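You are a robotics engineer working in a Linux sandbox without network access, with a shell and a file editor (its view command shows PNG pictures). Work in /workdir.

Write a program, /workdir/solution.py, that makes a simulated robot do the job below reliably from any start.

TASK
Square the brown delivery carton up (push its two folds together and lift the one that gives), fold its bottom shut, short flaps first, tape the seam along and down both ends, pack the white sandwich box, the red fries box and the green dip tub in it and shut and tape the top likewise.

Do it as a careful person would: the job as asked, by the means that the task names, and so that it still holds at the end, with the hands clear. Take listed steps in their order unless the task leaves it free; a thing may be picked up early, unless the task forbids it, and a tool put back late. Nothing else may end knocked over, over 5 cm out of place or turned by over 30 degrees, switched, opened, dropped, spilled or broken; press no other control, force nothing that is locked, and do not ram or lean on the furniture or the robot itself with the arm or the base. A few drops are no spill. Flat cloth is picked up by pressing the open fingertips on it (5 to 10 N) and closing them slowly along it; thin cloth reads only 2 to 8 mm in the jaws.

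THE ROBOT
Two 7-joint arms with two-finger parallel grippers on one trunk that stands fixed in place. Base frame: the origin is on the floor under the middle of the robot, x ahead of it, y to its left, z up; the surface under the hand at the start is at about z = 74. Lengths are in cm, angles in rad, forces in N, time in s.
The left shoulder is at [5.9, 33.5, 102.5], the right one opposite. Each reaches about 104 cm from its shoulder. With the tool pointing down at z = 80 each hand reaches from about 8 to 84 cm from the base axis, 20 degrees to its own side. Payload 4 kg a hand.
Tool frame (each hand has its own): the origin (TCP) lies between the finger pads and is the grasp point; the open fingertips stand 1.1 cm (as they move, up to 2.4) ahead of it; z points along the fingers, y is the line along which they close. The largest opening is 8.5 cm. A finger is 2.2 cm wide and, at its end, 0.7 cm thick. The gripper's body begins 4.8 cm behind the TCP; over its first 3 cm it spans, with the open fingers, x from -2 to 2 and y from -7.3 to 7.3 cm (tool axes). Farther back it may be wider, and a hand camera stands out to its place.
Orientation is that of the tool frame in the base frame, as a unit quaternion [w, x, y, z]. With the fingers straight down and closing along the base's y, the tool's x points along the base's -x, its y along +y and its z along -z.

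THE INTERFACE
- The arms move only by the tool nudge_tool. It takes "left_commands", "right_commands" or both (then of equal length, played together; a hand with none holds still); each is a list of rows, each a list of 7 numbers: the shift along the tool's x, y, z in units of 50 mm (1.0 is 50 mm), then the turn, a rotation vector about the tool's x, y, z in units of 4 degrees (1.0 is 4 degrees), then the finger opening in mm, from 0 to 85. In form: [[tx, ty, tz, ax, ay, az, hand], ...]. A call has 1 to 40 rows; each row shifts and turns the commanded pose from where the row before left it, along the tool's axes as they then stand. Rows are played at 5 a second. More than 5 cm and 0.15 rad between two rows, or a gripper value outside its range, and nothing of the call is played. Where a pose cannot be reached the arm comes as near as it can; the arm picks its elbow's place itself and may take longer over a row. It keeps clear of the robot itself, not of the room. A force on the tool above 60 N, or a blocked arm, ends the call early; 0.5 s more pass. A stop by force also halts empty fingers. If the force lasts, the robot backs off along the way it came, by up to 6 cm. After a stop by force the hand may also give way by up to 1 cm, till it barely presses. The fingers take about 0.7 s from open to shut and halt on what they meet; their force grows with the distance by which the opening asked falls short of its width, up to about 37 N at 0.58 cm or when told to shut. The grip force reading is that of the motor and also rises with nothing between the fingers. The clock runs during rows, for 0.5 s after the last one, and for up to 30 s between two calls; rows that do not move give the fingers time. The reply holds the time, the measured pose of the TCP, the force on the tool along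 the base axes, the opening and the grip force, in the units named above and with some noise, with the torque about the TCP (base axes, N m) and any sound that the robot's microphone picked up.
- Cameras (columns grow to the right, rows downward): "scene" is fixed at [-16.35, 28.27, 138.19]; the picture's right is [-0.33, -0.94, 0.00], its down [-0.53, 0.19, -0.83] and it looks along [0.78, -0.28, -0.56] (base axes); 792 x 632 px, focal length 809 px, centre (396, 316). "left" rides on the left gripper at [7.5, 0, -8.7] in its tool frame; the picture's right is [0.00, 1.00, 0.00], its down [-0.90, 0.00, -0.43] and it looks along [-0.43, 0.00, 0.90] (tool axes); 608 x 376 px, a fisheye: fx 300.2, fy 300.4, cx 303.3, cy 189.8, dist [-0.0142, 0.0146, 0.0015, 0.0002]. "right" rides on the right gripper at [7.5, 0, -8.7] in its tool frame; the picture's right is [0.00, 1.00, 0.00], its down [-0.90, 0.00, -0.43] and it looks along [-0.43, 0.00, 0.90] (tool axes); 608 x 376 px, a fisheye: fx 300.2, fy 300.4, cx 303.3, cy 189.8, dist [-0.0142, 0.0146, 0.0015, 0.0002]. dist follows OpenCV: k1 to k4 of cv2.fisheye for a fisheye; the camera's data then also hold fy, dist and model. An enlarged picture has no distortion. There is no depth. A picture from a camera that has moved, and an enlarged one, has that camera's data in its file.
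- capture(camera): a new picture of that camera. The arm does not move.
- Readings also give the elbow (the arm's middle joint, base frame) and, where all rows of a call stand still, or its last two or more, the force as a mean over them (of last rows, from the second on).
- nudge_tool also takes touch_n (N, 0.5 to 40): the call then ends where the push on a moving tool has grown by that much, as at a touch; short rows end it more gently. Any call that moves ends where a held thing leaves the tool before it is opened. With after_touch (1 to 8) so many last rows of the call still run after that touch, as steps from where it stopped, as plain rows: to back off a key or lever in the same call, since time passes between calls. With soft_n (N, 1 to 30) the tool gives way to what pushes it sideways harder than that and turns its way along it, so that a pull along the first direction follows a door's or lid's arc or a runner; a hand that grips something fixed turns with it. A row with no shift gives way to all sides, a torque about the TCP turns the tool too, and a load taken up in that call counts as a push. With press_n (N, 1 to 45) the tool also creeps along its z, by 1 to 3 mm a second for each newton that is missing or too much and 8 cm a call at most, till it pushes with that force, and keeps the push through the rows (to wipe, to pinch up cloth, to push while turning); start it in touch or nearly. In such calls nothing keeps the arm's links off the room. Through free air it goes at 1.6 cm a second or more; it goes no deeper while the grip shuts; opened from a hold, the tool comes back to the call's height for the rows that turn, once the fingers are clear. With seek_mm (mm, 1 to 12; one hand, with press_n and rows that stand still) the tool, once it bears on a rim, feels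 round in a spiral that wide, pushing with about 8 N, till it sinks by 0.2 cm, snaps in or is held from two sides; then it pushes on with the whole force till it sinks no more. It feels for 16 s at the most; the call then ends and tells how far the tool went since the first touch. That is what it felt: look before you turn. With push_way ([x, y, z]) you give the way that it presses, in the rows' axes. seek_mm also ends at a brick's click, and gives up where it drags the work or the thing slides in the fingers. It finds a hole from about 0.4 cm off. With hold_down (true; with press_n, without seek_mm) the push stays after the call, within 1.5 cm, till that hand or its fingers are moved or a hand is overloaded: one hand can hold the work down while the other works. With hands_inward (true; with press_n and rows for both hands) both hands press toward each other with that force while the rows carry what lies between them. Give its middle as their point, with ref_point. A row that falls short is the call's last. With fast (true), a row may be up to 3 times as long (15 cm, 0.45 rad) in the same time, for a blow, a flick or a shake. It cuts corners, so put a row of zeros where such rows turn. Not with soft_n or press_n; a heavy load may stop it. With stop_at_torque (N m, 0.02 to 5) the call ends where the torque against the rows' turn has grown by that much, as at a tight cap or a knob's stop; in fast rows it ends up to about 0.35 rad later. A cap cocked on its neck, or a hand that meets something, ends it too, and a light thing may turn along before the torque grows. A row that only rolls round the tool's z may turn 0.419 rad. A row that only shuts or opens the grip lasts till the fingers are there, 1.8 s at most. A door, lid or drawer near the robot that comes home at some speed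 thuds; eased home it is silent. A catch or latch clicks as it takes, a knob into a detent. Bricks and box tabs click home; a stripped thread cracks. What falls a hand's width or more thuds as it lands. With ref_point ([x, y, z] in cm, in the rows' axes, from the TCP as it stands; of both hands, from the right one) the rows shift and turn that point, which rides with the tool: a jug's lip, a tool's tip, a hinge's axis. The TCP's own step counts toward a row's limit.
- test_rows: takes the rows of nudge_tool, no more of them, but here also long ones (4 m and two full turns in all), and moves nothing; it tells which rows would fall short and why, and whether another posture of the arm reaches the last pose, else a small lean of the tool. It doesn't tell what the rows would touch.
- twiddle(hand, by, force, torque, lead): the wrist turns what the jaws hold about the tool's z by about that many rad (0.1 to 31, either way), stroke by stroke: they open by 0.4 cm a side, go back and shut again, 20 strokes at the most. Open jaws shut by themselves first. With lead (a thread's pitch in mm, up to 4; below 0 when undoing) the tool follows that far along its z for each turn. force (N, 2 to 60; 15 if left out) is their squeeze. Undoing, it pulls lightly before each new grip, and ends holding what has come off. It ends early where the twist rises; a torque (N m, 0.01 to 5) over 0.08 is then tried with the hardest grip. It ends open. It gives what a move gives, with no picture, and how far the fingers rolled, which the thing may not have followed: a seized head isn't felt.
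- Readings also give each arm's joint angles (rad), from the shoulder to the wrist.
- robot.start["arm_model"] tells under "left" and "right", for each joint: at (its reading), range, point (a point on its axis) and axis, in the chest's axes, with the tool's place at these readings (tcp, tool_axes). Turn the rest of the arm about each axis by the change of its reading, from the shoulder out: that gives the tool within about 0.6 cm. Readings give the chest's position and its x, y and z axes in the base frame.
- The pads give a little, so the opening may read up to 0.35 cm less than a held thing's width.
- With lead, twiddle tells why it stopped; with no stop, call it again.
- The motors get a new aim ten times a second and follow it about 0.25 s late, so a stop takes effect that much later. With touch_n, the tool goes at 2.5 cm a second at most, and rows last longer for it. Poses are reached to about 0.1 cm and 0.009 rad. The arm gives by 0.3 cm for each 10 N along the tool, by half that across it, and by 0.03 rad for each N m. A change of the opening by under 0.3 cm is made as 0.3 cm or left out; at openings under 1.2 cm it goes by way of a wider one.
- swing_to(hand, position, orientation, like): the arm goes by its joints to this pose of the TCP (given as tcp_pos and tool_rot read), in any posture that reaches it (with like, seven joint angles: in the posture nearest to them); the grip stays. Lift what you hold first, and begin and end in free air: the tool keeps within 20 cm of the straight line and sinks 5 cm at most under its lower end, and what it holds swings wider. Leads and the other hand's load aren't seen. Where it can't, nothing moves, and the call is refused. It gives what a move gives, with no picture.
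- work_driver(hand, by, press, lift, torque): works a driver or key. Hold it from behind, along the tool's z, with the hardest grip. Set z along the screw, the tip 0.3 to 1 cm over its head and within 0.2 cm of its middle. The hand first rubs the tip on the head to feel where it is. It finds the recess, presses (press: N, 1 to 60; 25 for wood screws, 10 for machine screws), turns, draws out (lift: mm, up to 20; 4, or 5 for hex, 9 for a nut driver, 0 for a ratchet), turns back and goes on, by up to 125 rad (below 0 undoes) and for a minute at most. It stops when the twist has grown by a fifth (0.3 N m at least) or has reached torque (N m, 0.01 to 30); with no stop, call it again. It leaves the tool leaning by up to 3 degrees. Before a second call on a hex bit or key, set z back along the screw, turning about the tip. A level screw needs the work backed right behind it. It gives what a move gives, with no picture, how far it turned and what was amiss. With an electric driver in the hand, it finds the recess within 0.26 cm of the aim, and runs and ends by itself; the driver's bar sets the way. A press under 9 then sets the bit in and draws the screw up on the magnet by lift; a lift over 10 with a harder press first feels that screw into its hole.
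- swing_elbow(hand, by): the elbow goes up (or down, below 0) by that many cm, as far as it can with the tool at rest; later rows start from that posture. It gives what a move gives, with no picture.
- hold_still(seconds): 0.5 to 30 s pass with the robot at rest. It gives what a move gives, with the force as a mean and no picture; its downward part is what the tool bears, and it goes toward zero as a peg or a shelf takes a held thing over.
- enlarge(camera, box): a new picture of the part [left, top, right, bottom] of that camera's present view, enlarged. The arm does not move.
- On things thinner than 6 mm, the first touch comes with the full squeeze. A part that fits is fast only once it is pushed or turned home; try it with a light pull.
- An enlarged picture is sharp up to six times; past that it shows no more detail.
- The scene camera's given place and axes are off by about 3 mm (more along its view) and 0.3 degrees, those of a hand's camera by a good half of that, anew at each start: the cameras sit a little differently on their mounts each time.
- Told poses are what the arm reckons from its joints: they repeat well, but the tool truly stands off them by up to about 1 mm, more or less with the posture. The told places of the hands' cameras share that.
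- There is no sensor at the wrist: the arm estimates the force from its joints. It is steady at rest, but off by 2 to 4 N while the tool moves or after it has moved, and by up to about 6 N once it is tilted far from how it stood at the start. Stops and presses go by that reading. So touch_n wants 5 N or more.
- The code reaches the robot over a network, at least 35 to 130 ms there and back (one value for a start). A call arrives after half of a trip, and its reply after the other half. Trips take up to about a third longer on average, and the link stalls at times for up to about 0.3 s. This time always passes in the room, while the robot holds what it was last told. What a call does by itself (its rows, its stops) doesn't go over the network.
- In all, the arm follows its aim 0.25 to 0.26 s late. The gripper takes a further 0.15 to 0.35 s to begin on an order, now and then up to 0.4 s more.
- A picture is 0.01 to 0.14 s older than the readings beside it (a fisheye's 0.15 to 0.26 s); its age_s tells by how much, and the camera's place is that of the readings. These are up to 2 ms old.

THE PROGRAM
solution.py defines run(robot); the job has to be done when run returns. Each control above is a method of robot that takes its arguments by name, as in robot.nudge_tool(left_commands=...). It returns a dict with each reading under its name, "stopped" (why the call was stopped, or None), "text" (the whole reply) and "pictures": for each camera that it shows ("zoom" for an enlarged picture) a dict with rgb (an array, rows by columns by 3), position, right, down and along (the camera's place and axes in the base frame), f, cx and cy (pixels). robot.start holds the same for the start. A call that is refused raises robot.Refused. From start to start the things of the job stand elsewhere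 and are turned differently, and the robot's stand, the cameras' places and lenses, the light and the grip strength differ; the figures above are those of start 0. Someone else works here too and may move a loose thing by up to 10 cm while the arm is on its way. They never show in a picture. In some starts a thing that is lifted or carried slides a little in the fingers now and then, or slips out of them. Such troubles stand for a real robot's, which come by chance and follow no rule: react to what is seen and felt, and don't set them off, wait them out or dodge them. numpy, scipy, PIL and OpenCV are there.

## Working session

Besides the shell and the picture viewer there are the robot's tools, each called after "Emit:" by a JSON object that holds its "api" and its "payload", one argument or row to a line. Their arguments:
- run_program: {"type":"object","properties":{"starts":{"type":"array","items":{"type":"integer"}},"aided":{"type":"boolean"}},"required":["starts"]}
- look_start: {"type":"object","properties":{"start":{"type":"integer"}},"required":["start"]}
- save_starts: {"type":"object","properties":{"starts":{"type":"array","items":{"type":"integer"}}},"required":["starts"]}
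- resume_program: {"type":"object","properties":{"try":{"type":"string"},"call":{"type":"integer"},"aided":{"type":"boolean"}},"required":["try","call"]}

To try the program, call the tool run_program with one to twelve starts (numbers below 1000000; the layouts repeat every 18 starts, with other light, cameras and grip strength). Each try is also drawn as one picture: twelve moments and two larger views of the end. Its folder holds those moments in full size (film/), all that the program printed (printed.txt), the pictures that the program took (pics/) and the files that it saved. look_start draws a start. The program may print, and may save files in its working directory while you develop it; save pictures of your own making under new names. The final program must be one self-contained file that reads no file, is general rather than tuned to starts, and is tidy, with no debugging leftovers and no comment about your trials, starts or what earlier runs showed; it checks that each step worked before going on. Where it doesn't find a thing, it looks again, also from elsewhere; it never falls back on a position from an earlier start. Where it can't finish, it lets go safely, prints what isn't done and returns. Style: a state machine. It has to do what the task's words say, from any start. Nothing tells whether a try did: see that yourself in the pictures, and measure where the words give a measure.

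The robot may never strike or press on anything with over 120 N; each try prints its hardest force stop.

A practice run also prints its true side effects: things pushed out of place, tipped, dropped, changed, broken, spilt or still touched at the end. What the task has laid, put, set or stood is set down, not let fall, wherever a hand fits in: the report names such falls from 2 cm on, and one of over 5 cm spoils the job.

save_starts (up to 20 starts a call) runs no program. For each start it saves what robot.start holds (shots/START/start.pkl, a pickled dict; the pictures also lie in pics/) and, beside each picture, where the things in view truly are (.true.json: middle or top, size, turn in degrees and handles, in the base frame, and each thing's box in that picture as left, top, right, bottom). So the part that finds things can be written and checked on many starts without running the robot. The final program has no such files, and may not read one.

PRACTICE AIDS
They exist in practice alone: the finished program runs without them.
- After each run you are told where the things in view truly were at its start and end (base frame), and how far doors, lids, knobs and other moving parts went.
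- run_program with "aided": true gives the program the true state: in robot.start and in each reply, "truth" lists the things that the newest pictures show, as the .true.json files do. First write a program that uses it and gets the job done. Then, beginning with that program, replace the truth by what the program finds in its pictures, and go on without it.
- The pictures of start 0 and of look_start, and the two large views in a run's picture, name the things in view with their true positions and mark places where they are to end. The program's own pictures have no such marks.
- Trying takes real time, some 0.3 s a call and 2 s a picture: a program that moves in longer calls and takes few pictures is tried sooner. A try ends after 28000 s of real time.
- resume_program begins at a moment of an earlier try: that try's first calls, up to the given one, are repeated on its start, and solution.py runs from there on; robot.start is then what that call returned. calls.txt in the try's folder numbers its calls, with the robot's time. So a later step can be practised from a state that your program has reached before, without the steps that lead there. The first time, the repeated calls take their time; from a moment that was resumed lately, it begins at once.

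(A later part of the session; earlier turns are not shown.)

```bash
cd /workdir && cat src/40_poses.py
```

```text
# ---------------------------------------------------------------- tool poses, in the carton's axes

def fingertips(axes, point, corner):
    """Shut fingers with one corner or edge of their end at the point."""
    return Pose(point - axes @ vec(1.1 * corner[0], 0.7 * corner[1], 2.3), axes, 0)


def pushing(axes, point, push):
    """Shut fingers with the part of their end that leads a push at the point."""
    return fingertips(axes, point, np.clip(8 * push @ axes, -1, 1))


def at_fold(side, x, z, lean, tilt=25):
    """A fingertip's corner against the left (-1) or right (1) end of the carton as it is squared."""
    return fingertips(rot(X, tilt) @ rot(Y, side * lean) @ aimed(-Z, Y), vec(x, 0, z), (-1, -side))


def fold_posture(flat):
    """Lean and tilt with which the right hand reaches the flat's right fold."""
    postures = [(10, 25), (10, 35), (10, 45), (6, 45), (2, 45), (-3, 45), (-3, 52)]
    return next((p for p in postures if stretch('right', flat @ at_fold(1, 31, 4, *p)) < REACH - 1), postures[-1])


def at_folds(angle, lean, tilt, gap=0.0):
    """Left and right fingertip at the folds of the lying carton, whose walls stand at an angle of up to 90."""
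    c, s = cos_sin(angle)
    push = np.interp(angle, [FLAT, 15, 30, 50, 90], [0.6, 1.2, 0.9, 0.3, 0])
    return (at_fold(-1, -11.8 - gap, np.interp(angle, [FLAT, 40, 90], [0.42, 0.45, 0.9]), np.interp(angle, [FLAT, 15, 40, 90], [12, 14, 16, 32])),
            at_fold(1, 12 + 17 * c - push + 1.3 * gap, 0.32 + 17 * s, np.interp(angle, [15, 90], [lean, 16]), tilt))


def at_walls(angle, tilt):
    """The same for angles from 90 on: the left one is low on its wall, the right one leaves its fold by degrees."""
    c, s = cos_sin(angle)
    up = np.interp(angle, [90, 105, 130], [17, 16.6, 15.2])
    return (at_fold(-1, -12 + 4 * c - 0.4 * s, 0.4 + 4 * s + 0.4 * c, np.interp(angle, [90, 135], [45, 70])),
            at_fold(1, 12 + up * c + 0.4 * s, 0.4 + up * s - 0.4 * c, 16, tilt))


def least_tilt(box, pose, reach=REACH - 3):
    """The least tilt toward the robot with which the right arm reaches a pose."""
    return next((tilt for tilt in range(25, 60, 5) if stretch('right', box @ pose(tilt)) < reach), 60)


def turner(middle, roll, gap):
    """Both left fingertips on the left wall, the hand rolled toward the robot about the carton's length."""
    c, s = cos_sin(55)
    inward = rot(X, roll) @ -Z
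    axes = aimed(c * X + s * inward, -X)
    return Pose(middle - (HALF_LENGTH + gap) * X - axes @ vec(-1.1, 0, 1.87), axes, 60)


def pivot(middle, tilt, gap):
    """One right fingertip's corner on the right wall, for the carton to turn about."""
    axes = rot(X, tilt) @ rot(Y, 28) @ aimed(-Z, X) @ rot(Z, 12)
    return pushing(axes, middle + (HALF_LENGTH + gap) * X, -X)


def at_short_flap(side, deck, angle):
    """Shut fingers behind a short flap that is folded in by the angle."""
    c, s = cos_sin(angle)
    along, push = vec(-side * s, 0, c), vec(-side * c, 0, -s)
    lean, tilt = np.interp(angle, [0, 60, 130], [12, 18, 12]), np.interp(angle, [0, 90], [28, 17])
    axes = rot(X, tilt) @ rot(Y, side * lean) @ aimed(-Z, X)
    return pushing(axes, vec(side * 12.15, 1.2, deck - 0.6) + 6.3 * along - 0.2 * push, push)


def on_short_flaps(deck, height):
    """Open fingers with a tip over each short flap, beside the far wall."""
    axes = rot(X, 12) @ aimed(-Z, Y)
    return Pose(vec(0, 5.7, deck + height) - 1.1 * axes[:, 2], axes, 85)


def at_long_flap(side, deck, angle, grip, back=0.0):
    """Fingers astride the left end of the near (-1) or far (1) long flap, folded in by the angle."""
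    c, s = cos_sin(angle)
    along = vec(0, -side * s, c)
    place = vec(-11.8 - back, side * 8.7, deck - 0.2) + 6.6 * along
    return Pose(place, aimed(X - 0.27 * along, along), grip)


def on_long_flaps(deck, height, grip=80):
    """Open fingers with a tip over each long flap."""
    axes = rot(Y, -40) @ aimed(-Z, X)
    return Pose(vec(-5.5, 0, deck + height) - axes @ vec(-1.1, 0, 1.3), axes, grip)


def beside_seam(deck, height):
    """Shut fingers on the far flap, out of the tape gun's way."""
    axes = rot(Z, -32) @ rot(Y, -47) @ aimed(-Z, X)
    return pushing(axes, vec(-6.5, 6.2, deck + height), -Z)


def watching(hand, deck):
    """A camera on the carton from beyond the hand's end of it."""
    if hand == 'left':
        return Pose(vec(-23, -2, deck + 7), aimed(vec(1, 0.1, -0.4), Z), 85)
    return Pose(vec(18, -5, deck + 12), rot(X, 25) @ rot(Y, 20) @ aimed(-Z, X), 85)


def overlooking(hand, point):
    """In the base's axes: a camera high over the point."""
    return within_reach(hand, Pose(vec(point[0] - 6, point[1], TABLE + 36), rot(Y, -30) @ aimed(-Z, X), 85))


def parked(hand):
    """In the base's axes: a hand out of the other's way."""
    return Pose(vec(42, -48 * SIDE[hand], TABLE + 36), rot(Y, -15) @ aimed(-Z, X))


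def taping(x, z, lean):
    """The gun over the seam with its roller at the place, the handle leaning leftward by the angle."""
    axes = rot(Y, -lean) @ np.column_stack([-Z, X, -Y])
    return Pose(vec(x, 0, z) - axes @ ROLLER, axes)


def gun_grip(skew=0.0):
    """The tool on the handle, in the gun's axes."""
    return Pose(GUN_GRIP, rot(Z, skew) @ aimed(X - Z, -X))


def upending(lying, upright, room):
    """The tool's way from the lying gun to the upright one: a low half roll, made where there is room for it."""
    balls = placed(thing_balls(GUN), gun_grip().inverse())

    def low(pose):
        height = (pose @ gun_grip().inverse()).point([ROLLER, 0 * X])[:, 2].min() - TABLE
        return within_reach('right', pose.moved((7 - height) * Z), LADEN)

    def way(detour):
        half = Pose((lying.p + upright.p) / 2 + detour, upright.R @ rot(Z, 90))
        return [low(a.toward(b, share)) for a, b in ((lying, half), (half, upright)) for share in (0.25, 0.5, 0.75, 1)][:-1]

    def cost(detour):
        swept = np.vstack([placed(balls, pose) for pose in way(detour)])
        return np.sum(excess(2.5 + swept[:, 3] - room(swept[:, :3])) ** 2) + 0.1 * detour @ detour

    return [lying, *way(min((vec(x, y, 0) for x, y in product(range(-12, 13, 3), repeat=2)), key=cost)), upright]


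def gun_skew(gun):
    """The least skew of the fingers on the handle with which the right arm reaches it."""
    return min(range(-39, 40, 3), key=lambda skew: abs(skew) + 20 * excess(stretch('right', gun @ gun_grip(skew)) - REACH - 1))


def gun_rest(home):
    """The place nearest to the gun's own at which the right arm can lay it down."""
    def cost(place):
        distance, angle = place.gap(home)
        return distance ** 2 + (angle / 6) ** 2 + 30 * excess(stretch('right', place @ gun_grip()) - REACH - 0.5)

    middle = vec(-3.65, -0.9, 0)
    return min((home @ Pose(middle + vec(x, y, 0) - rot(Z, turn) @ middle, rot(Z, turn))
                for x, y, turn in product(range(-4, 5), range(-4, 5), range(-24, 25, 3)) if x * x + y * y <= 16), key=cost)


def face_up(gun):
    return gun.R[2, 2] > 0


def spun(gun, angle):
    return gun._replace(R=rot(Z, angle) @ gun.R)


def overturning(gun):
    """The tool's way from the handle's end of a gun on its face: up about the nose, half round, and down again."""
    end = Pose.on_table(*gun.point(GUN_END)[:2], gun.yaw)
    axes = rot(Y, -35) @ aimed(-Z, X)
    arc = [end @ Pose(vec(27 - 27 * c, 0, 2.4 + 27 * s), axes) for c, s in map(cos_sin, range(0, 67, 11))]
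    top = within_reach('right', arc[-1])
    drawn = top.p - arc[-1].p
    up = [pose.moved(share * drawn) for pose, share in zip(arc, np.linspace(0, 1, len(arc)))]
    down = [pose.moved(drawn + share * (0.7 * Z - 3 * end.R[:, 0])) for pose, share in zip(arc[::-1], np.linspace(0, 1, len(arc)))]
    return up + [top @ Pose(0 * X, rot(Z, 90))], [pose @ Pose(0 * X, rot(Z, 180)) for pose in down]


def beside_handle(gun, turn):
    """Shut fingers on that side of the handle from which they turn the lying gun."""
    point = gun.point(GUN_END + 1.5 * X) + np.sign(turn) * 2.3 * np.cross(Z, gun.R[:, 0]) - 1.2 * Z
    outward = unit((point - SHOULDER['right']) * vec(1, 1, 0))
    tools = [fingertips(aimed(s * outward - c * Z, outward), point, (0, 0)) for c, s in map(cos_sin, range(10, 51, 5))]
    return next((tool for tool in tools if stretch('right', tool) < REACH - 3), tools[-1])


def hindrance(tools, width, room, spare=0):
    """How far poses of the right hand lie out of its reach or in other things."""
    reach = np.array([stretch('right', tool) for tool in tools])
    balls = np.vstack([placed(hand_balls(width), tool) for tool in tools])
    return excess(spare + np.max([*(reach - REACH - 2), *(FOLDED - reach), *(balls[:, 3] - room(balls[:, :3]))]))


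def gun_turn(gun, room):
    """The least turn of the lying gun after which the right hand can take it, or 0 if it can as it is."""
    def taking(turn, spare):
        place = spun(gun, turn)
        return hindrance([place @ gun_grip(gun_skew(place))] if face_up(gun) else sum(overturning(place), []), 5.5, room, spare)

    def pushing_round(turn):
        return hindrance([beside_handle(spun(gun, angle), turn) for angle in np.linspace(-8 * np.sign(turn), turn, 8)], 0, room, 1)

    turns = [turn for turn in range(-240, 241, 15) if turn]
    return min(turns, key=lambda turn: abs(turn) + 20 * taking(turn, 5) + 100 * pushing_round(turn)) if taking(0, 0) else 0


def food_grip(name, pitch, roll=0.0, skew=0.0, along=0.0):
    """The tool on a piece of food, in its axes: origin under its middle, x along its length."""
    return Pose(vec(along, 0, SIZE[name][2] - 0.8), rot(Z, skew) @ rot(X, roll) @ rot(Y, -pitch) @ aimed(-Z, X))


def over(tool, height):
    """The tool raised in the plane between its fingers."""
    return tool.moved(height * unit(Z - tool.R[2, 1] * tool.R[:, 1]))


def key_poses(turns):
    """The poses that stretch the arms most while the carton stands with one of its ends up."""
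    deck, middle = MIDDLE[turns] + 5.3, vec(0, 0, MIDDLE[turns])
    poses = [('left', turner(middle, -30, 3)), ('left', at_short_flap(-1, deck, 130)),
             ('left', at_long_flap(1, deck, 0, 0)), ('left', at_long_flap(-1, deck, 0, 0, 7)),
             ('left', on_long_flaps(deck, 8)), ('left', beside_seam(deck, 3)),
             ('right', pivot(middle, 35, 3)), ('right', at_short_flap(1, deck, -20)),
             ('right', on_short_flaps(deck, 8))]
    poses += [('right', taping(x, deck + z, lean) @ gun_grip()) for x, z, lean in ((16, -2, -32), (-14, -6, 58))]
    if turns == UPRIGHT:
        poses.append(('right', Pose(vec(4, -1, deck + 10), rot(X, 8) @ aimed(-Z, Y))))
    return poses


class Bench:
    """The free part of the table, and the choice of places on it."""

    SPOTS = [vec(-23.5, y, 0) for y in (-3, 1, 5, 9)]   # beside the carton, for handing food on

    def __init__(self, flat, edge, gun, food):
        self.flat, self.edge, self.gun = flat, edge, gun
        points = np.array([place.p for place in food.values()])
        row = np.linalg.svd(points[:, :2] - points[:, :2].mean(0))[2][0]
        self.board = Pose.on_table(*points[:, :2].mean(0), heading(row))

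    def room(self, points):
        """Clearance from the table's edge, from the board, from the leaflet and from the hand on the gun."""
        return np.minimum.reduce([self.edge.local(points)[..., 1], self.off_board(points), 18.5 - self.flat.local(points)[..., 1],
                                  outside(self.gun.local(points) - GUN_GRIP, 25, 14)])

    def off_board(self, points):
        return outside(self.board.local(points), 14.3, 9.3)

    def leaflet(self, points):
        """Distance of points from the space behind the flat, where the leaflet leans."""
        x, y, z = self.flat.local(points).T
        return np.maximum.reduce([0.55 * z - 0.83 * (y - 18.5), z - 27, np.abs(x - 9) - 24])

    def squaring_shift(self, flat, food):
        """How far the flat has to go to the right for the left hand to keep off the board and the food."""
        things = [(self.board, (28.6, 18.6, BOARD)), *((place, SIZE[name]) for name, place in food.items())]
        balls = placed(hand_balls(0), at_walls(135, 0)[0])
        for shift in range(17):
            points = [(place.local(flat.point(balls[:, :3] + shift * X)), size) for place, size in things]
            gaps = [np.hypot(excess(outside(p, length / 2, width / 2)), excess(p[:, 2] - height)) for p, (length, width, height) in points]
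            if np.all(gaps > balls[:, 3] - 0.8):
                break
        return shift

    def work_place(self, turns, food, with_spot=False):
        """Where the carton stands best for both arms."""
        x, y, yaw = (a.ravel() for a in np.meshgrid(np.arange(40., 80), np.arange(-40., 15), np.arange(-110., -20, 3)))
        c, s = cos_sin(yaw)

        def at(p):
            return np.stack([x + c * p[0] - s * p[1], y + s * p[0] + c * p[1], np.full_like(x, TABLE + p[2])], -1)

        def tightest(middle, half_x, half_y):
            ring = [middle + vec(i * half_x, j * half_y, 0) for i, j in product((-1, 0, 1), repeat=2) if i or j]
            return np.min([self.room(at(point)) for point in ring], 0)

        cost = 0.002 * (yaw + 65) ** 2 + 3 * excess(3.5 - tightest(0 * X, HALF_LENGTH, HALF_WIDTH)) ** 2
        for hand, pose in key_poses(turns):
            own, other = (np.linalg.norm(at(pose.wrist) - SHOULDER[h], axis=1)
                          for h in (HANDS if hand == 'left' else HANDS[::-1]))
            cost += 0.1 * excess(own - 62) ** 2 + 2 * excess(own - 68) ** 2
            cost += 0.3 * excess(34 - own) ** 2 + 0.3 * excess(28 - other) ** 2
        deck = MIDDLE[turns] + 5.3
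        left, right = (at(pose.wrist) - SHOULDER['left'] for pose in (beside_seam(deck, 0), taping(-14, deck - 5, 58) @ gun_grip()))
        cost += 0.15 * excess(12 - np.cross(right, left)[:, 2] / np.hypot(*left.T[:2])) ** 2
        for place in food.values():
            dx, dy = place.p[0] - x, place.p[1] - y
            distance = outside(np.stack([c * dx + s * dy, c * dy - s * dx], -1), HALF_LENGTH, HALF_WIDTH)
            cost += excess(14 - distance) ** 2
        if with_spot:
            cost += 2 * excess(2.5 - np.max([tightest(spot, 2.8, 6.8) for spot in self.SPOTS], 0)) ** 2
        best = cost.argmin()
        return Pose.on_table(x[best], y[best], yaw[best])

    def spot(self, box):
        """The freest place beside the carton for a piece of food, its length across the carton."""
        ring = np.array([vec(2.8 * i, 6.8 * j, 0) for i, j in product((-1, 0, 1), repeat=2)])
        best = max(self.SPOTS, key=lambda spot: min(self.room(box.point(spot + ring)).min(), 4) - 0.02 * abs(spot[1]))
        return box @ Pose(best, rot(Z, 90))


def crowded(flat, food):
    """Whether food stands where the left hand's knuckle goes as the flat is squared."""
    knuckle = flat.point(vec(-19.5, -2.5, 0))
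    return any(outside(place.local(knuckle), SIZE[name][0] / 2, SIZE[name][1] / 2) < 2 for name, place in food.items())


def berths(name, held, packed):
    """In the carton's axes: where a piece of food is lowered and let go, beside the others or else on top."""
    axes = rot(Z, 0 if name == TUB else 90)
    knuckles = (Pose(0 * X, axes) @ held).point([vec(0, y, z) for y in (-7.1, 7.1) for z in (-4, -9)])[:, 0]

    def berth(x, y=0.0):
        return Pose(vec(np.clip(x, -11.5 - knuckles.min(), 11.5 - knuckles.max()), y, FLOOR), axes)

    for lowered, final in STOWAGE[name]:
        under = [place for other, place in packed.items()
                 if abs(place.p[0] - berth(lowered).p[0]) < np.abs(place.R[0]) @ SIZE[other] / 2 + 3.0]
        if not under:
            return berth(lowered), berth(final)
    return [berth(under[0].p[0], np.clip(under[0].p[1], -1, 1))] * 2


def awkwardness(hand, tool, box):
    """What a tool pose costs in reach, in roll of the wrist and in nearness to the carton."""
    body = np.array([vec(9.8, 0, -8.4), vec(-5.4, 0, -10), vec(0, 7.4, -5), vec(0, -7.4, -5), vec(-4.5, 0, -18)])
    reach = stretch(hand, tool.moved(2 * Z))
    spin = abs(wrap(tool.yaw - heading(tool.wrist - SHOULDER[hand])))
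    crowding = excess(2.5 - outside(box.local(tool.point(body)), HALF_LENGTH, HALF_WIDTH).min())
    beyond = excess(reach - REACH - 2 * (hand == 'left')) + excess(FOLDED - reach) + excess(spin - 145)
    return 0.03 * spin + 8 * crowding + excess(reach - 66) ** 2 / 2 + excess(36 - reach) + (1000 + beyond) * (beyond > 0)


FINGERS = np.vstack([np.linspace(vec(x, side * a, b), vec(x, side * c, d), 5) for x, side in product((-1.3, 1.3), (-1, 1))
                     for a, b, c, d in ((4.6, 1.3, 4.9, -2), (4.9, -2, 7.3, -3.6), (7.4, -4.2, 7.5, -8.5))])


def jostling(tool, food):
    """How deep the backs of the open fingers would reach into pieces of food."""
    depths = [0.0]
    for name, place in food.items():
        (length, width, height), points = SIZE[name], place.local(tool.point(FINGERS))
        depths.append(np.minimum(-outside(points, length / 2, width / 2), height - points[:, 2]).max() + 0.3)
    return max(depths)


def choose_grip(hand, name, food, box):
    """The most upright grip that is free, as the food's place (turned to suit) and the tool on it; or None.

    The right hand has only those grips with which it fits into the carton."""
    if name == TUB:
        grips = [(pitch, 0, 0, 0) for pitch in ([36] if hand == 'right' else [15, 25, 36, 45])]
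    elif hand == 'right':
        grips = [(pitch, roll, 0, min(0.18 * pitch - 2.2, 0)) for pitch, roll in product(range(0, 16, 5), range(-8, 9, 4))]
    else:
        grips = list(product(range(0, 41, 10), range(-24, 25, 3), (0, -8, 8), (0, -2.5, -4.5)))
    options, others = [], {other: place for other, place in food.items() if other != name}
    for turn, (pitch, roll, skew, along) in product(range(0, 360, 15 if name == TUB else 180), grips):
        turned, grip = food[name] @ Pose(0 * X, rot(Z, turn)), food_grip(name, pitch, roll, skew, along)
        cost = 0.3 * abs(pitch - 5) + abs(roll) + 0.6 * abs(skew) + abs(along) + awkwardness(hand, turned @ grip, box)
        if cost < 1000:
            options.append((cost + 100 * jostling(turned @ grip, others), turned, grip))
    return min(options, key=lambda option: option[0])[1:] if options else None
```

```bash
cd /workdir && cat src/10_geometry.py src/20_arms.py
```

```text
"""Square a flat carton, tape its bottom, turn it over, pack it and tape its top.

Lengths are in cm, angles in degrees, finger openings in mm. The carton's own axes are x along its
length (to the robot's right), y away from the robot and z up from the table.
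"""
import re
from collections import Counter, namedtuple
from functools import lru_cache
from itertools import product

import cv2
import numpy as np
from scipy.spatial.transform import Rotation

X, Y, Z = np.eye(3)
HANDS = ('left', 'right')
SIDE = {'left': -1, 'right': 1}
SHOULDER = {'left': np.array([5.9, 33.5, 102.5]), 'right': np.array([5.9, -33.5, 102.5])}
TABLE = 74.0
WRIST = 31.0                    # from the TCP back to the wrist's centre
FOLDED, REACH = 27.0, 70.0      # least and most from the shoulder to the wrist's centre
LADEN = 66.0                    # the most at which the arm lifts the tape gun

HALF_LENGTH, HALF_WIDTH = 12.4, 8.9     # the carton, outside
HALF_WALL, FLAP = 5.05, 8.5
MIDDLE = (8.9, 13.6, 8.9, 5.3)  # height of the walls' middle after 0 to 3 quarter turns
LYING, BOTTOM_UP, ON_ITS_SIDE, UPRIGHT = range(4)
FLOOR = 0.8                     # of the carton, inside
BOARD = 1.2                     # thickness of the board under the food
FLAT = 2                        # angle between the walls of the flat carton

CARTON, GUN, SANDWICH, FRIES, TUB = 'carton', 'tape gun', 'sandwich box', 'fries box', 'dip tub'
SIZE = {SANDWICH: (13.5, 5.6, 4.3), FRIES: (10.5, 5.4, 4.0), TUB: (5.2, 5.2, 3.8)}
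# Berths in the carton, best first: x when lowered and when let go. The fries box shoves the sandwich box aside.
STOWAGE = {SANDWICH: [(-4.2, -4.2)], FRIES: [(4.2, -0.3), (-4.2, -4.2)], TUB: [(6.8, 6.8)]}

# The tape gun as it lies: origin at the roll's middle, x from the handle to the nose, z up.
GUN_HEIGHT, HANDLE = 3.0, 2.2
GUN_GRIP, GUN_END = np.array([-9.3, -2.8, 0.0]), np.array([-16.5, -2.8, 0.0])
ROLLER = np.array([10.5, -6.0, 0.0])
TAIL = 4.6                      # how far the roller goes down the carton's ends


# The carton's quarter turns, the angle between its walls, and how far its upper flaps are folded in.
Shape = namedtuple('Shape', 'turns shear short near far', defaults=[90, 0, 0, 0])


class Trouble(Exception):
    """A step did not work."""


class Slip(Trouble):
    """A thing has left the fingers."""

    def __init__(self, thing, place):
        super().__init__(f'the {thing} slipped out of the fingers')
        self.thing, self.place = thing, place


class OutOfReach(Trouble):
    """An arm fell short of its way."""


# ---------------------------------------------------------------------------------------- geometry

def vec(x, y, z):
    return np.array([x, y, z], float)


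def unit(v):
    return v / np.linalg.norm(v)


def cos_sin(angle):
    return np.cos(np.radians(angle)), np.sin(np.radians(angle))


def heading(v):
    return np.degrees(np.arctan2(v[1], v[0]))


def wrap(angle, period=360):
    return (angle + period / 2) % period - period / 2


def rot(axis, angle):
    return Rotation.from_rotvec(unit(axis) * np.radians(angle)).as_matrix()


def turn_between(first, second):
    """Rotation vector (rad), in the axes of the first orientation, that leads to the second."""
    return Rotation.from_matrix(first.T @ second).as_rotvec()


def aimed(along, camera):
    """Tool axes with the fingers along one direction and the camera toward another."""
    z = unit(along)
    x = unit(camera - (camera @ z) * z)
    return np.column_stack([x, np.cross(z, x), z])


def excess(value):
    return np.maximum(value, 0)


def outside(points, half_x, half_y):
    """Distance of points, given in a rectangle's axes, from its outline; below 0 inside."""
    dx, dy = np.abs(points[..., 0]) - half_x, np.abs(points[..., 1]) - half_y
    return np.hypot(excess(dx), excess(dy)) + np.minimum(np.maximum(dx, dy), 0)


class Pose(namedtuple('Pose', 'p R grip', defaults=[None])):
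    """A place and axes, with the finger opening if they are a tool's."""

    @staticmethod
    def on_table(x, y, yaw, height=0.0):
        return Pose(vec(x, y, TABLE + height), rot(Z, yaw))

    @property
    def yaw(self):
        return heading(self.R[:, 0])

    @property
    def wrist(self):
        return self.p - WRIST * self.R[:, 2]

    def __matmul__(self, other):
        return Pose(self.point(other.p), self.R @ other.R, other.grip)

    def inverse(self):
        return Pose(-self.R.T @ self.p, self.R.T)

    def point(self, local):
        return self.p + np.asarray(local) @ self.R.T

    def local(self, point):
        return (point - self.p) @ self.R

    def moved(self, shift):
        return self._replace(p=self.p + shift)

    def opened(self, grip):
        return self._replace(grip=grip)

    def toward(self, other, share):
        turn = Rotation.from_rotvec(share * turn_between(self.R, other.R)).as_matrix()
        return Pose(self.p + share * (other.p - self.p), self.R @ turn, other.grip)

    def gap(self, other):
        """Distance and angle to another pose."""
        return np.linalg.norm(other.p - self.p), np.degrees(np.linalg.norm(turn_between(self.R, other.R)))


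def stretch(hand, pose):
    return np.linalg.norm(pose.wrist - SHOULDER[hand])


def within_reach(hand, pose, reach=REACH - 3):
    """The pose, drawn level toward the shoulder or away from it as far as the arm needs."""
    arm = pose.wrist - SHOULDER[hand]
    level = np.hypot(arm[0], arm[1])
    least, most = np.sqrt(np.maximum(np.array([FOLDED, reach]) ** 2 - arm[2] ** 2, [100, 900]))
    return pose.moved((np.clip(level, least, most) / level - 1) * vec(arm[0], arm[1], 0))
# -------------------------------------------------------------------------------------------- arms

def chain(*links):
    """Rows of centre and radius of the balls that cover rods, each given by its ends and its radius."""
    return np.array([[*centre, radius] for a, b, radius in links
                     for centre in np.linspace(a, b, 2 + int(1.3 * np.linalg.norm(b - a) / radius))])


def placed(balls, pose):
    return np.column_stack([pose.point(balls[:, :3]), balls[:, 3]])


def hand_balls(width):
    """The hand up to the wrist, in the tool's axes."""
    links = [(-WRIST * Z, -12 * Z, 5.0), (vec(-3, 0, -10), vec(8, 0, -10), 3.0), (vec(5.5, -3, -16), vec(5.5, 3, -16), 3.2)]
    for side in (-1, 1):
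        pad, knuckle = vec(0, side * (width / 2 + 0.6), -2), vec(0, side * (4.2 + 0.175 * width), -6)
        links += [(pad + 3.4 * Z, pad, 1.5), (pad - Z, knuckle, 2.2), (knuckle, -9 * Z, 2.6), (pad - Z, -8 * Z, 2.0)]
    return chain(*links)


def thing_balls(name):
    """A thing that is carried, in its own axes."""
    if name == GUN:
        return chain((vec(-18, -2.8, 0), vec(-6, -2.8, 0), 2.5), (0 * X, 0.1 * X, 7.0), (vec(6, -3, 0), ROLLER, 4.0))
    length, width, height = SIZE[name]
    end = vec(max(length / 2 - 2, 0.1), 0, 0)
    return chain((height / 2 * Z - end, height / 2 * Z + end, 4.0))


class Linkage:
    """The joints of one arm, after the model that the robot gives. It takes many postures at once."""

    ELBOW_IN = {'left': -0.7, 'right': 0.4}     # the left elbow leaves room for the arm with the tape gun

    def __init__(self, start, hand):
        model = {key: np.array(value, float) for key, value in start['arm_model'][hand].items()}
        chest = Pose(np.array(start['chest position'], float), np.array(start['chest axes'], float).T)
        self.hand, self.rest, self.ends = hand, model['at'], model['range'][:, 1] - 0.02
        self.points, self.axes = chest.point(model['point']), model['axis'] @ chest.R.T
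        self.tool = chest @ Pose(model['tcp'], Rotation.from_matrix(model['tool_axes'].T).as_matrix())

    def forward(self, joints):
        """The tool's places and axes, and a point on and the way of each joint's axis."""
        place, frame, points, axes = np.zeros((len(joints), 3)), np.tile(np.eye(3), (len(joints), 1, 1)), [], []
        for point, axis, angles in zip(self.points, self.axes, (joints - self.rest).T):
            points.append(place + frame @ point)
            axes.append(frame @ axis)
            frame = frame @ Rotation.from_rotvec(np.outer(angles, axis)).as_matrix()
            place = points[-1] - frame @ point
        return place + frame @ self.tool.p, frame @ self.tool.R, np.stack(points, 1), np.stack(axes, 1)

    def poses(self, joints):
        return [Pose(*pair) for pair in zip(*self.forward(joints)[:2])]

    def approach(self, joints, goal, rounds):
        """The nearest postures that reach the goal, and by how much they miss it."""
        for _ in range(rounds):
            place, frame, points, axes = self.forward(joints)
            miss = np.hstack([(goal.p - place) / 30, Rotation.from_matrix(goal.R @ frame.swapaxes(1, 2)).as_rotvec()])
            rates = np.dstack([np.cross(axes, place[:, None] - points) / 30, axes])
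            step = (rates @ np.linalg.solve(rates.swapaxes(1, 2) @ rates + 0.002 * np.eye(6), miss[..., None]))[..., 0]
            joints = np.clip(joints + step / np.maximum(2.5 * np.abs(step).max(1, keepdims=True), 1), -self.ends, self.ends)
        return joints, np.linalg.norm(miss, axis=1)

    def strain(self, joints, way):
        """How badly the postures suit a way: joints near their ends, a straight wrist, an elbow turned in."""
        worst = np.zeros(len(joints))
        for goal in way:
            joints, miss = self.approach(joints, goal, 3)
            tight = excess(np.array([0.6, 0.3, 0.6, 0.1, 0.7, 0.3, 0.6]) - self.ends + np.abs(joints)).sum(1)
            elbow = excess(joints[:, 2] - self.ELBOW_IN[self.hand]) + excess(-1.3 - joints[:, 2]) + 2 * excess(joints[:, 1] - 1.3)
            straight = excess(0.35 - np.abs(joints[:, 5]))
            worst = np.maximum(worst, 60 * excess(miss - 0.005) + 4 * tight + 1.5 * elbow + 5 * straight)
        return worst

    def best_posture(self, now, way):
        """The posture at the start of a way that suits it best, and its strain."""
        bearing = SIDE[self.hand] * np.radians(heading(way[0].wrist - SHOULDER[self.hand]))
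        seeds = [[bearing + 0.6 * elbow, 0.7, elbow, 1.6, roll, bend, spin] for elbow, roll, bend, spin in
                 product((-1.2, -0.6, 0, 0.6, 1.2), (-1, 1), (-0.9, 0.9), (-2, 0, 2))]
        joints, miss = self.approach(np.array([now, *seeds]), way[0], 25)
        joints = joints[(miss < miss.min() + 0.004)]
        strain = self.strain(joints, way) + 10 * excess(-joints[:, 3])
        best = np.argmin(strain + 0.06 * np.abs(joints - now).max(1))
        return joints[best], strain[best]

    def legs(self, start, end):
        """Postures that cut a swing into pieces in which the tool goes fairly straight."""
        places = self.forward(np.linspace(start, end, 9))[0]
        bow = np.linalg.norm(places - np.linspace(places[0], places[-1], 9), axis=1).max()
        if bow < 14 and places[:, 2].min() > places[[0, -1], 2].min() - 3:
            return [end]
        return self.legs(start, (start + end) / 2) + self.legs((start + end) / 2, end)


def in_steps(starts, ways, step, turn):
    """The hands' ways as rows of poses, the same number for each hand."""
    rows, last = [], starts
    for index in range(max(map(len, ways.values()))):
        goals = {hand: way[min(index, len(way) - 1)] for hand, way in ways.items()}
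        goals = {hand: goal.opened(last[hand].grip) if goal.grip is None else goal for hand, goal in goals.items()}
        need = max(max(np.array(last[hand].gap(goal)) / (step, turn)) for hand, goal in goals.items())
        count = max(1, int(np.ceil(need - 1e-6)))
        rows += [{hand: last[hand].toward(goal, k / count) for hand, goal in goals.items()} for k in range(1, count + 1)]
        last = goals
    return rows


def listed(way):
    return [way] if isinstance(way, Pose) else list(way)


class Arms:
    """Moves the hands through absolute poses and keeps the newest readings."""

    def __init__(self, robot, clearance):
        self.robot, self.clearance = robot, clearance
        self.reading = robot.start
        self.linkage = {hand: Linkage(robot.start, hand) for hand in HANDS}
        self.aim = {hand: self.pose(hand).opened(min(85.0, 10 * self.width(hand))) for hand in HANDS}
        self.carrying = dict.fromkeys(HANDS)
        self.held = dict.fromkeys(HANDS)    # the tool, in the axes of the thing that it carries
        self.heard = ''

    def pose(self, hand):
        w, x, y, z = self.reading[hand + '_tool_rot']
        return Pose(np.array(self.reading[hand + '_tcp_pos'], float), Rotation.from_quat([x, y, z, w]).as_matrix())

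    def joints(self, hand):
        return np.array(self.reading[hand + '_joint angles'], float)

    def force(self, hand):
        return np.array(self.reading[hand + '_ft_force'], float)

    def width(self, hand):
        return self.reading[hand + '_width']

    def lag(self, hand):
        """How far a load keeps the tool from its aim."""
        return self.pose(hand).p - self.aim[hand].p

    def spread(self, box):
        """How far the carton keeps the hands apart."""
        return (self.lag('right') - self.lag('left')) @ box.R[:, 0]

    def squeeze(self, box):
        """The mean force with which the hands push the carton's ends together."""
        return (self.force('right') - self.force('left')) @ box.R[:, 0] / 2

    def balls(self, hand):
        """Rows of centre and radius of balls that cover an arm."""
        tool, elbow = self.pose(hand), np.array(self.reading[hand + '_elbow'])
        return np.vstack([chain((SHOULDER[hand], elbow, 6.5), (elbow, tool.wrist, 6.0)), placed(hand_balls(self.width(hand)), tool)])

    def load(self, hand):
        """The same for what a hand carries, in the tool's axes."""
        return placed(thing_balls(self.carrying[hand]), self.held[hand].inverse()) if self.carrying[hand] else np.zeros((0, 4))

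    def settle(self, *hands):
        """Take the measured poses for the aims."""
        for hand in hands:
            self.aim[hand] = self.pose(hand).opened(self.aim[hand].grip)

    def wait(self, seconds):
        self.reading = self.robot.hold_still(seconds=seconds)

    def move(self, step=3.0, turn=8.0, hold=0, touch=None, **ways):
        """Lead hands through a pose or a list of poses each. Tells whether a touch of the given force ended it."""
        rows = in_steps(self.aim, {hand: listed(way) for hand, way in ways.items()}, step, turn)
        rows += rows[-1:] * hold
        self.heard = ''
        while rows:
            if any(self.aim[hand].gap(goal)[0] > 4.9 or self.aim[hand].gap(goal)[1] > 8.5 for hand, goal in rows[0].items()):
                rows[:1] = in_steps(self.aim, {hand: [goal] for hand, goal in rows[0].items()}, step, turn)
            played, stop = self._play(rows[:40], **({'touch_n': touch} if touch else {}))
            if stop and 'as was asked' in stop:
                return True
            if stop and 'left the tool' not in stop:
                raise Trouble(f'an arm was stopped: {stop}')
            self._check_loads(stop)
            for hand, goal in rows[played - 1].items():
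                distance, angle = self.aim[hand].gap(goal)
                if not stop and (distance > 1.5 or angle > 6):
                    raise OutOfReach(f'the {hand} arm does not get there')
            rows = rows[played:]
        return False

    def shift(self, step=3.0, **shifts):
        self.move(step=step, **{hand: self.aim[hand].moved(shift) for hand, shift in shifts.items()})

    def set_fingers(self, hand, opening):
        self.move(hold=3, **{hand: self.aim[hand].opened(opening)})

    def grasp(self, hand, width, squeeze):
        """Shut the fingers on a thing of about that width, by some mm more than it lets them. Tells if it is there."""
        for _ in range(5):
            self.set_fingers(hand, max(0, 10 * width - squeeze))
            width = self.width(hand)
            if self.gripping(hand):
                return True
        return False

    def gripping(self, hand):
        return self.width(hand) > max(1.0, self.aim[hand].grip / 10 + 0.2)

    def travel(self, **ways):
        """Go through free air to the first pose of each way, into a posture that suits the rest of it."""
        arcs, swings = {}, {}
        for hand, way in ways.items():
            way, linkage, now = listed(way), self.linkage[hand], self.joints(hand)
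            arc = self._arc(hand, way[0])
            strain = linkage.strain(now[None], self._dense(hand, self.aim[hand], arc + way[1:]))[0]
            posture, least = linkage.best_posture(now, self._dense(hand, way[0], way)) if strain > 0.5 else (None, 0)
            if strain < least + (3 if self.carrying[hand] else 0.7):
                arcs[hand] = arc
            else:
                swings[hand] = posture
        try:
            if arcs:
                self.move(step=4.0, hold=2, **arcs)
        except OutOfReach:
            for hand in arcs:
                way = listed(ways[hand])
                swings[hand] = self.linkage[hand].best_posture(self.joints(hand), self._dense(hand, way[0], way))[0]
        for hand, posture in swings.items():
            self._swing(hand, posture, listed(ways[hand])[0])
        self.settle(*ways)

    @staticmethod
    def _dense(hand, start, way):
        return [row[hand] for row in in_steps({hand: start}, {hand: way}, 5.0, 12.0)]

    def _risk(self, hand, poses):
        """How near a hand and its load come to the things and to the other arm at these poses."""
        own, other = np.vstack([hand_balls(self.width(hand)), self.load(hand)]), HANDS[hand == 'left']
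        balls = np.vstack([placed(own, pose) for pose in poses])
        others = np.vstack([self.balls(other), placed(self.load(other), self.pose(other))])
        apart = (np.linalg.norm(balls[:, None, :3] - others[:, :3], axis=2) - others[:, 3]).min(1)
        room = np.minimum(self.clearance(balls[:, :3]), apart) - balls[:, 3]
        return np.mean(excess(2.5 - room.reshape(len(poses), -1).min(1)) ** 2)

    def _arc(self, hand, goal):
        """The way to the goal, bowed up or toward the shoulder as far as the things in between need."""
        start, shares = self.aim[hand], np.linspace(0, 1, 13)[1:]
        inward = unit((SHOULDER[hand] - (start.p + goal.p) / 2) * vec(1, 1, 0))
        bows = [(up, back) for up, back in product((0, 4, 9, 16), (0, 6, 14)) if up + back < 2 * max(start.gap(goal))] or [(0, 0)]

        def arc(up, back):
            way = [start.toward(goal, share).moved(min(1, 4 * share, 4 - 4 * share) * (up * Z + back * inward)) for share in shares]
            return [within_reach(hand, pose, REACH - 1) for pose in way[:-1]] + [goal]

        return arc(*min(bows, key=lambda bow: self._risk(hand, arc(*bow)) + 0.01 * sum(bow)))

    def _swing(self, hand, posture, goal):
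        """Go by the joints, with the arm raised or turned aside as far as the things in between need."""
        linkage, now = self.linkage[hand], self.joints(hand)

        def corners(aside, up):
            detour = np.array([aside, -up, 0, 0, 0, 0, 0])
            return [now, now + detour + 0.1 * (posture - now), posture + detour - 0.1 * (posture - now), posture]

        def risk(detour):
            path = np.vstack([np.linspace(a, b, 12) for a, b in zip(corners(*detour), corners(*detour)[1:])])
            return self._risk(hand, linkage.poses(path)) + 0.3 * np.abs(detour).sum() + 9 * excess(np.abs(path) - linkage.ends - 0.02).max()

        detour = min(product((0, -0.25, 0.25, -0.5), (0, 0.15, 0.3, 0.5)), key=risk)
        stations = corners(*detour) if any(detour) else [now, posture]
        legs = [leg for a, b in zip(stations, stations[1:]) for leg in linkage.legs(a, b)]
        for joints, tool in zip(legs, linkage.poses(np.array(legs))[:-1] + [goal]):
            self._leg(hand, joints, tool)
        self.move(hold=2, **{hand: self.aim[hand].opened(goal.grip)})

    def _leg(self, hand, joints, tool):
        """One swing, in halves if the robot finds no way."""
        x, y, z, w = Rotation.from_matrix(tool.R).as_quat()
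        try:
            self.reading = self.robot.swing_to(hand=hand, position=tool.p.tolist(), orientation=[w, x, y, z], like=joints.tolist())
        except self.robot.Refused:
            middle = (self.joints(hand) + joints) / 2
            if np.abs(middle - joints).max() < 0.1:
                raise
            self._leg(hand, middle, self.linkage[hand].poses(middle[None])[0])
            self._leg(hand, joints, tool)
            return
        self.settle(hand)
        self._check_loads(self.reading['stopped'])
        if self.pose(hand).gap(tool)[0] > 1.5:
            raise OutOfReach(f'the {hand} arm does not get there')

    def _check_loads(self, stop):
        for hand, thing in self.carrying.items():
            if thing and (not self.gripping(hand) or stop and 'left the tool' in stop and hand in stop):
                self.carrying[hand] = None
                raise Slip(thing, self.pose(hand) @ self.held[hand].inverse())

    def _play(self, rows, **order):
        """One call. Tells how many rows were played, and why it was stopped."""
        for hand in rows[0]:
            commands = order[hand + '_commands'] = []
            for last, pose in zip([self.aim[hand]] + [row[hand] for row in rows], (row[hand] for row in rows)):
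                turn = turn_between(last.R, pose.R) / np.radians(4)
                commands.append([*map(float, (*last.local(pose.p) / 5, *turn, pose.grip))])
        self.reading = self.robot.nudge_tool(**order)
        text, stop = self.reading['text'], self.reading['stopped']
        self.heard += ' '.join(line for line in text.splitlines() if line.startswith('heard'))
        short = dict(re.findall(r'(left|right) hand out of reach.*?row (\d+)', text))
        played = min(map(int, [*short.values(), *re.findall(r'row (\d+)', stop or '')[:1], len(rows)]))
        self.aim.update(rows[played - 1])
        self.settle(*short)
        if stop:
            self.settle(*(HANDS if 'measured one' in stop else rows[0]))
        return played, stop
```

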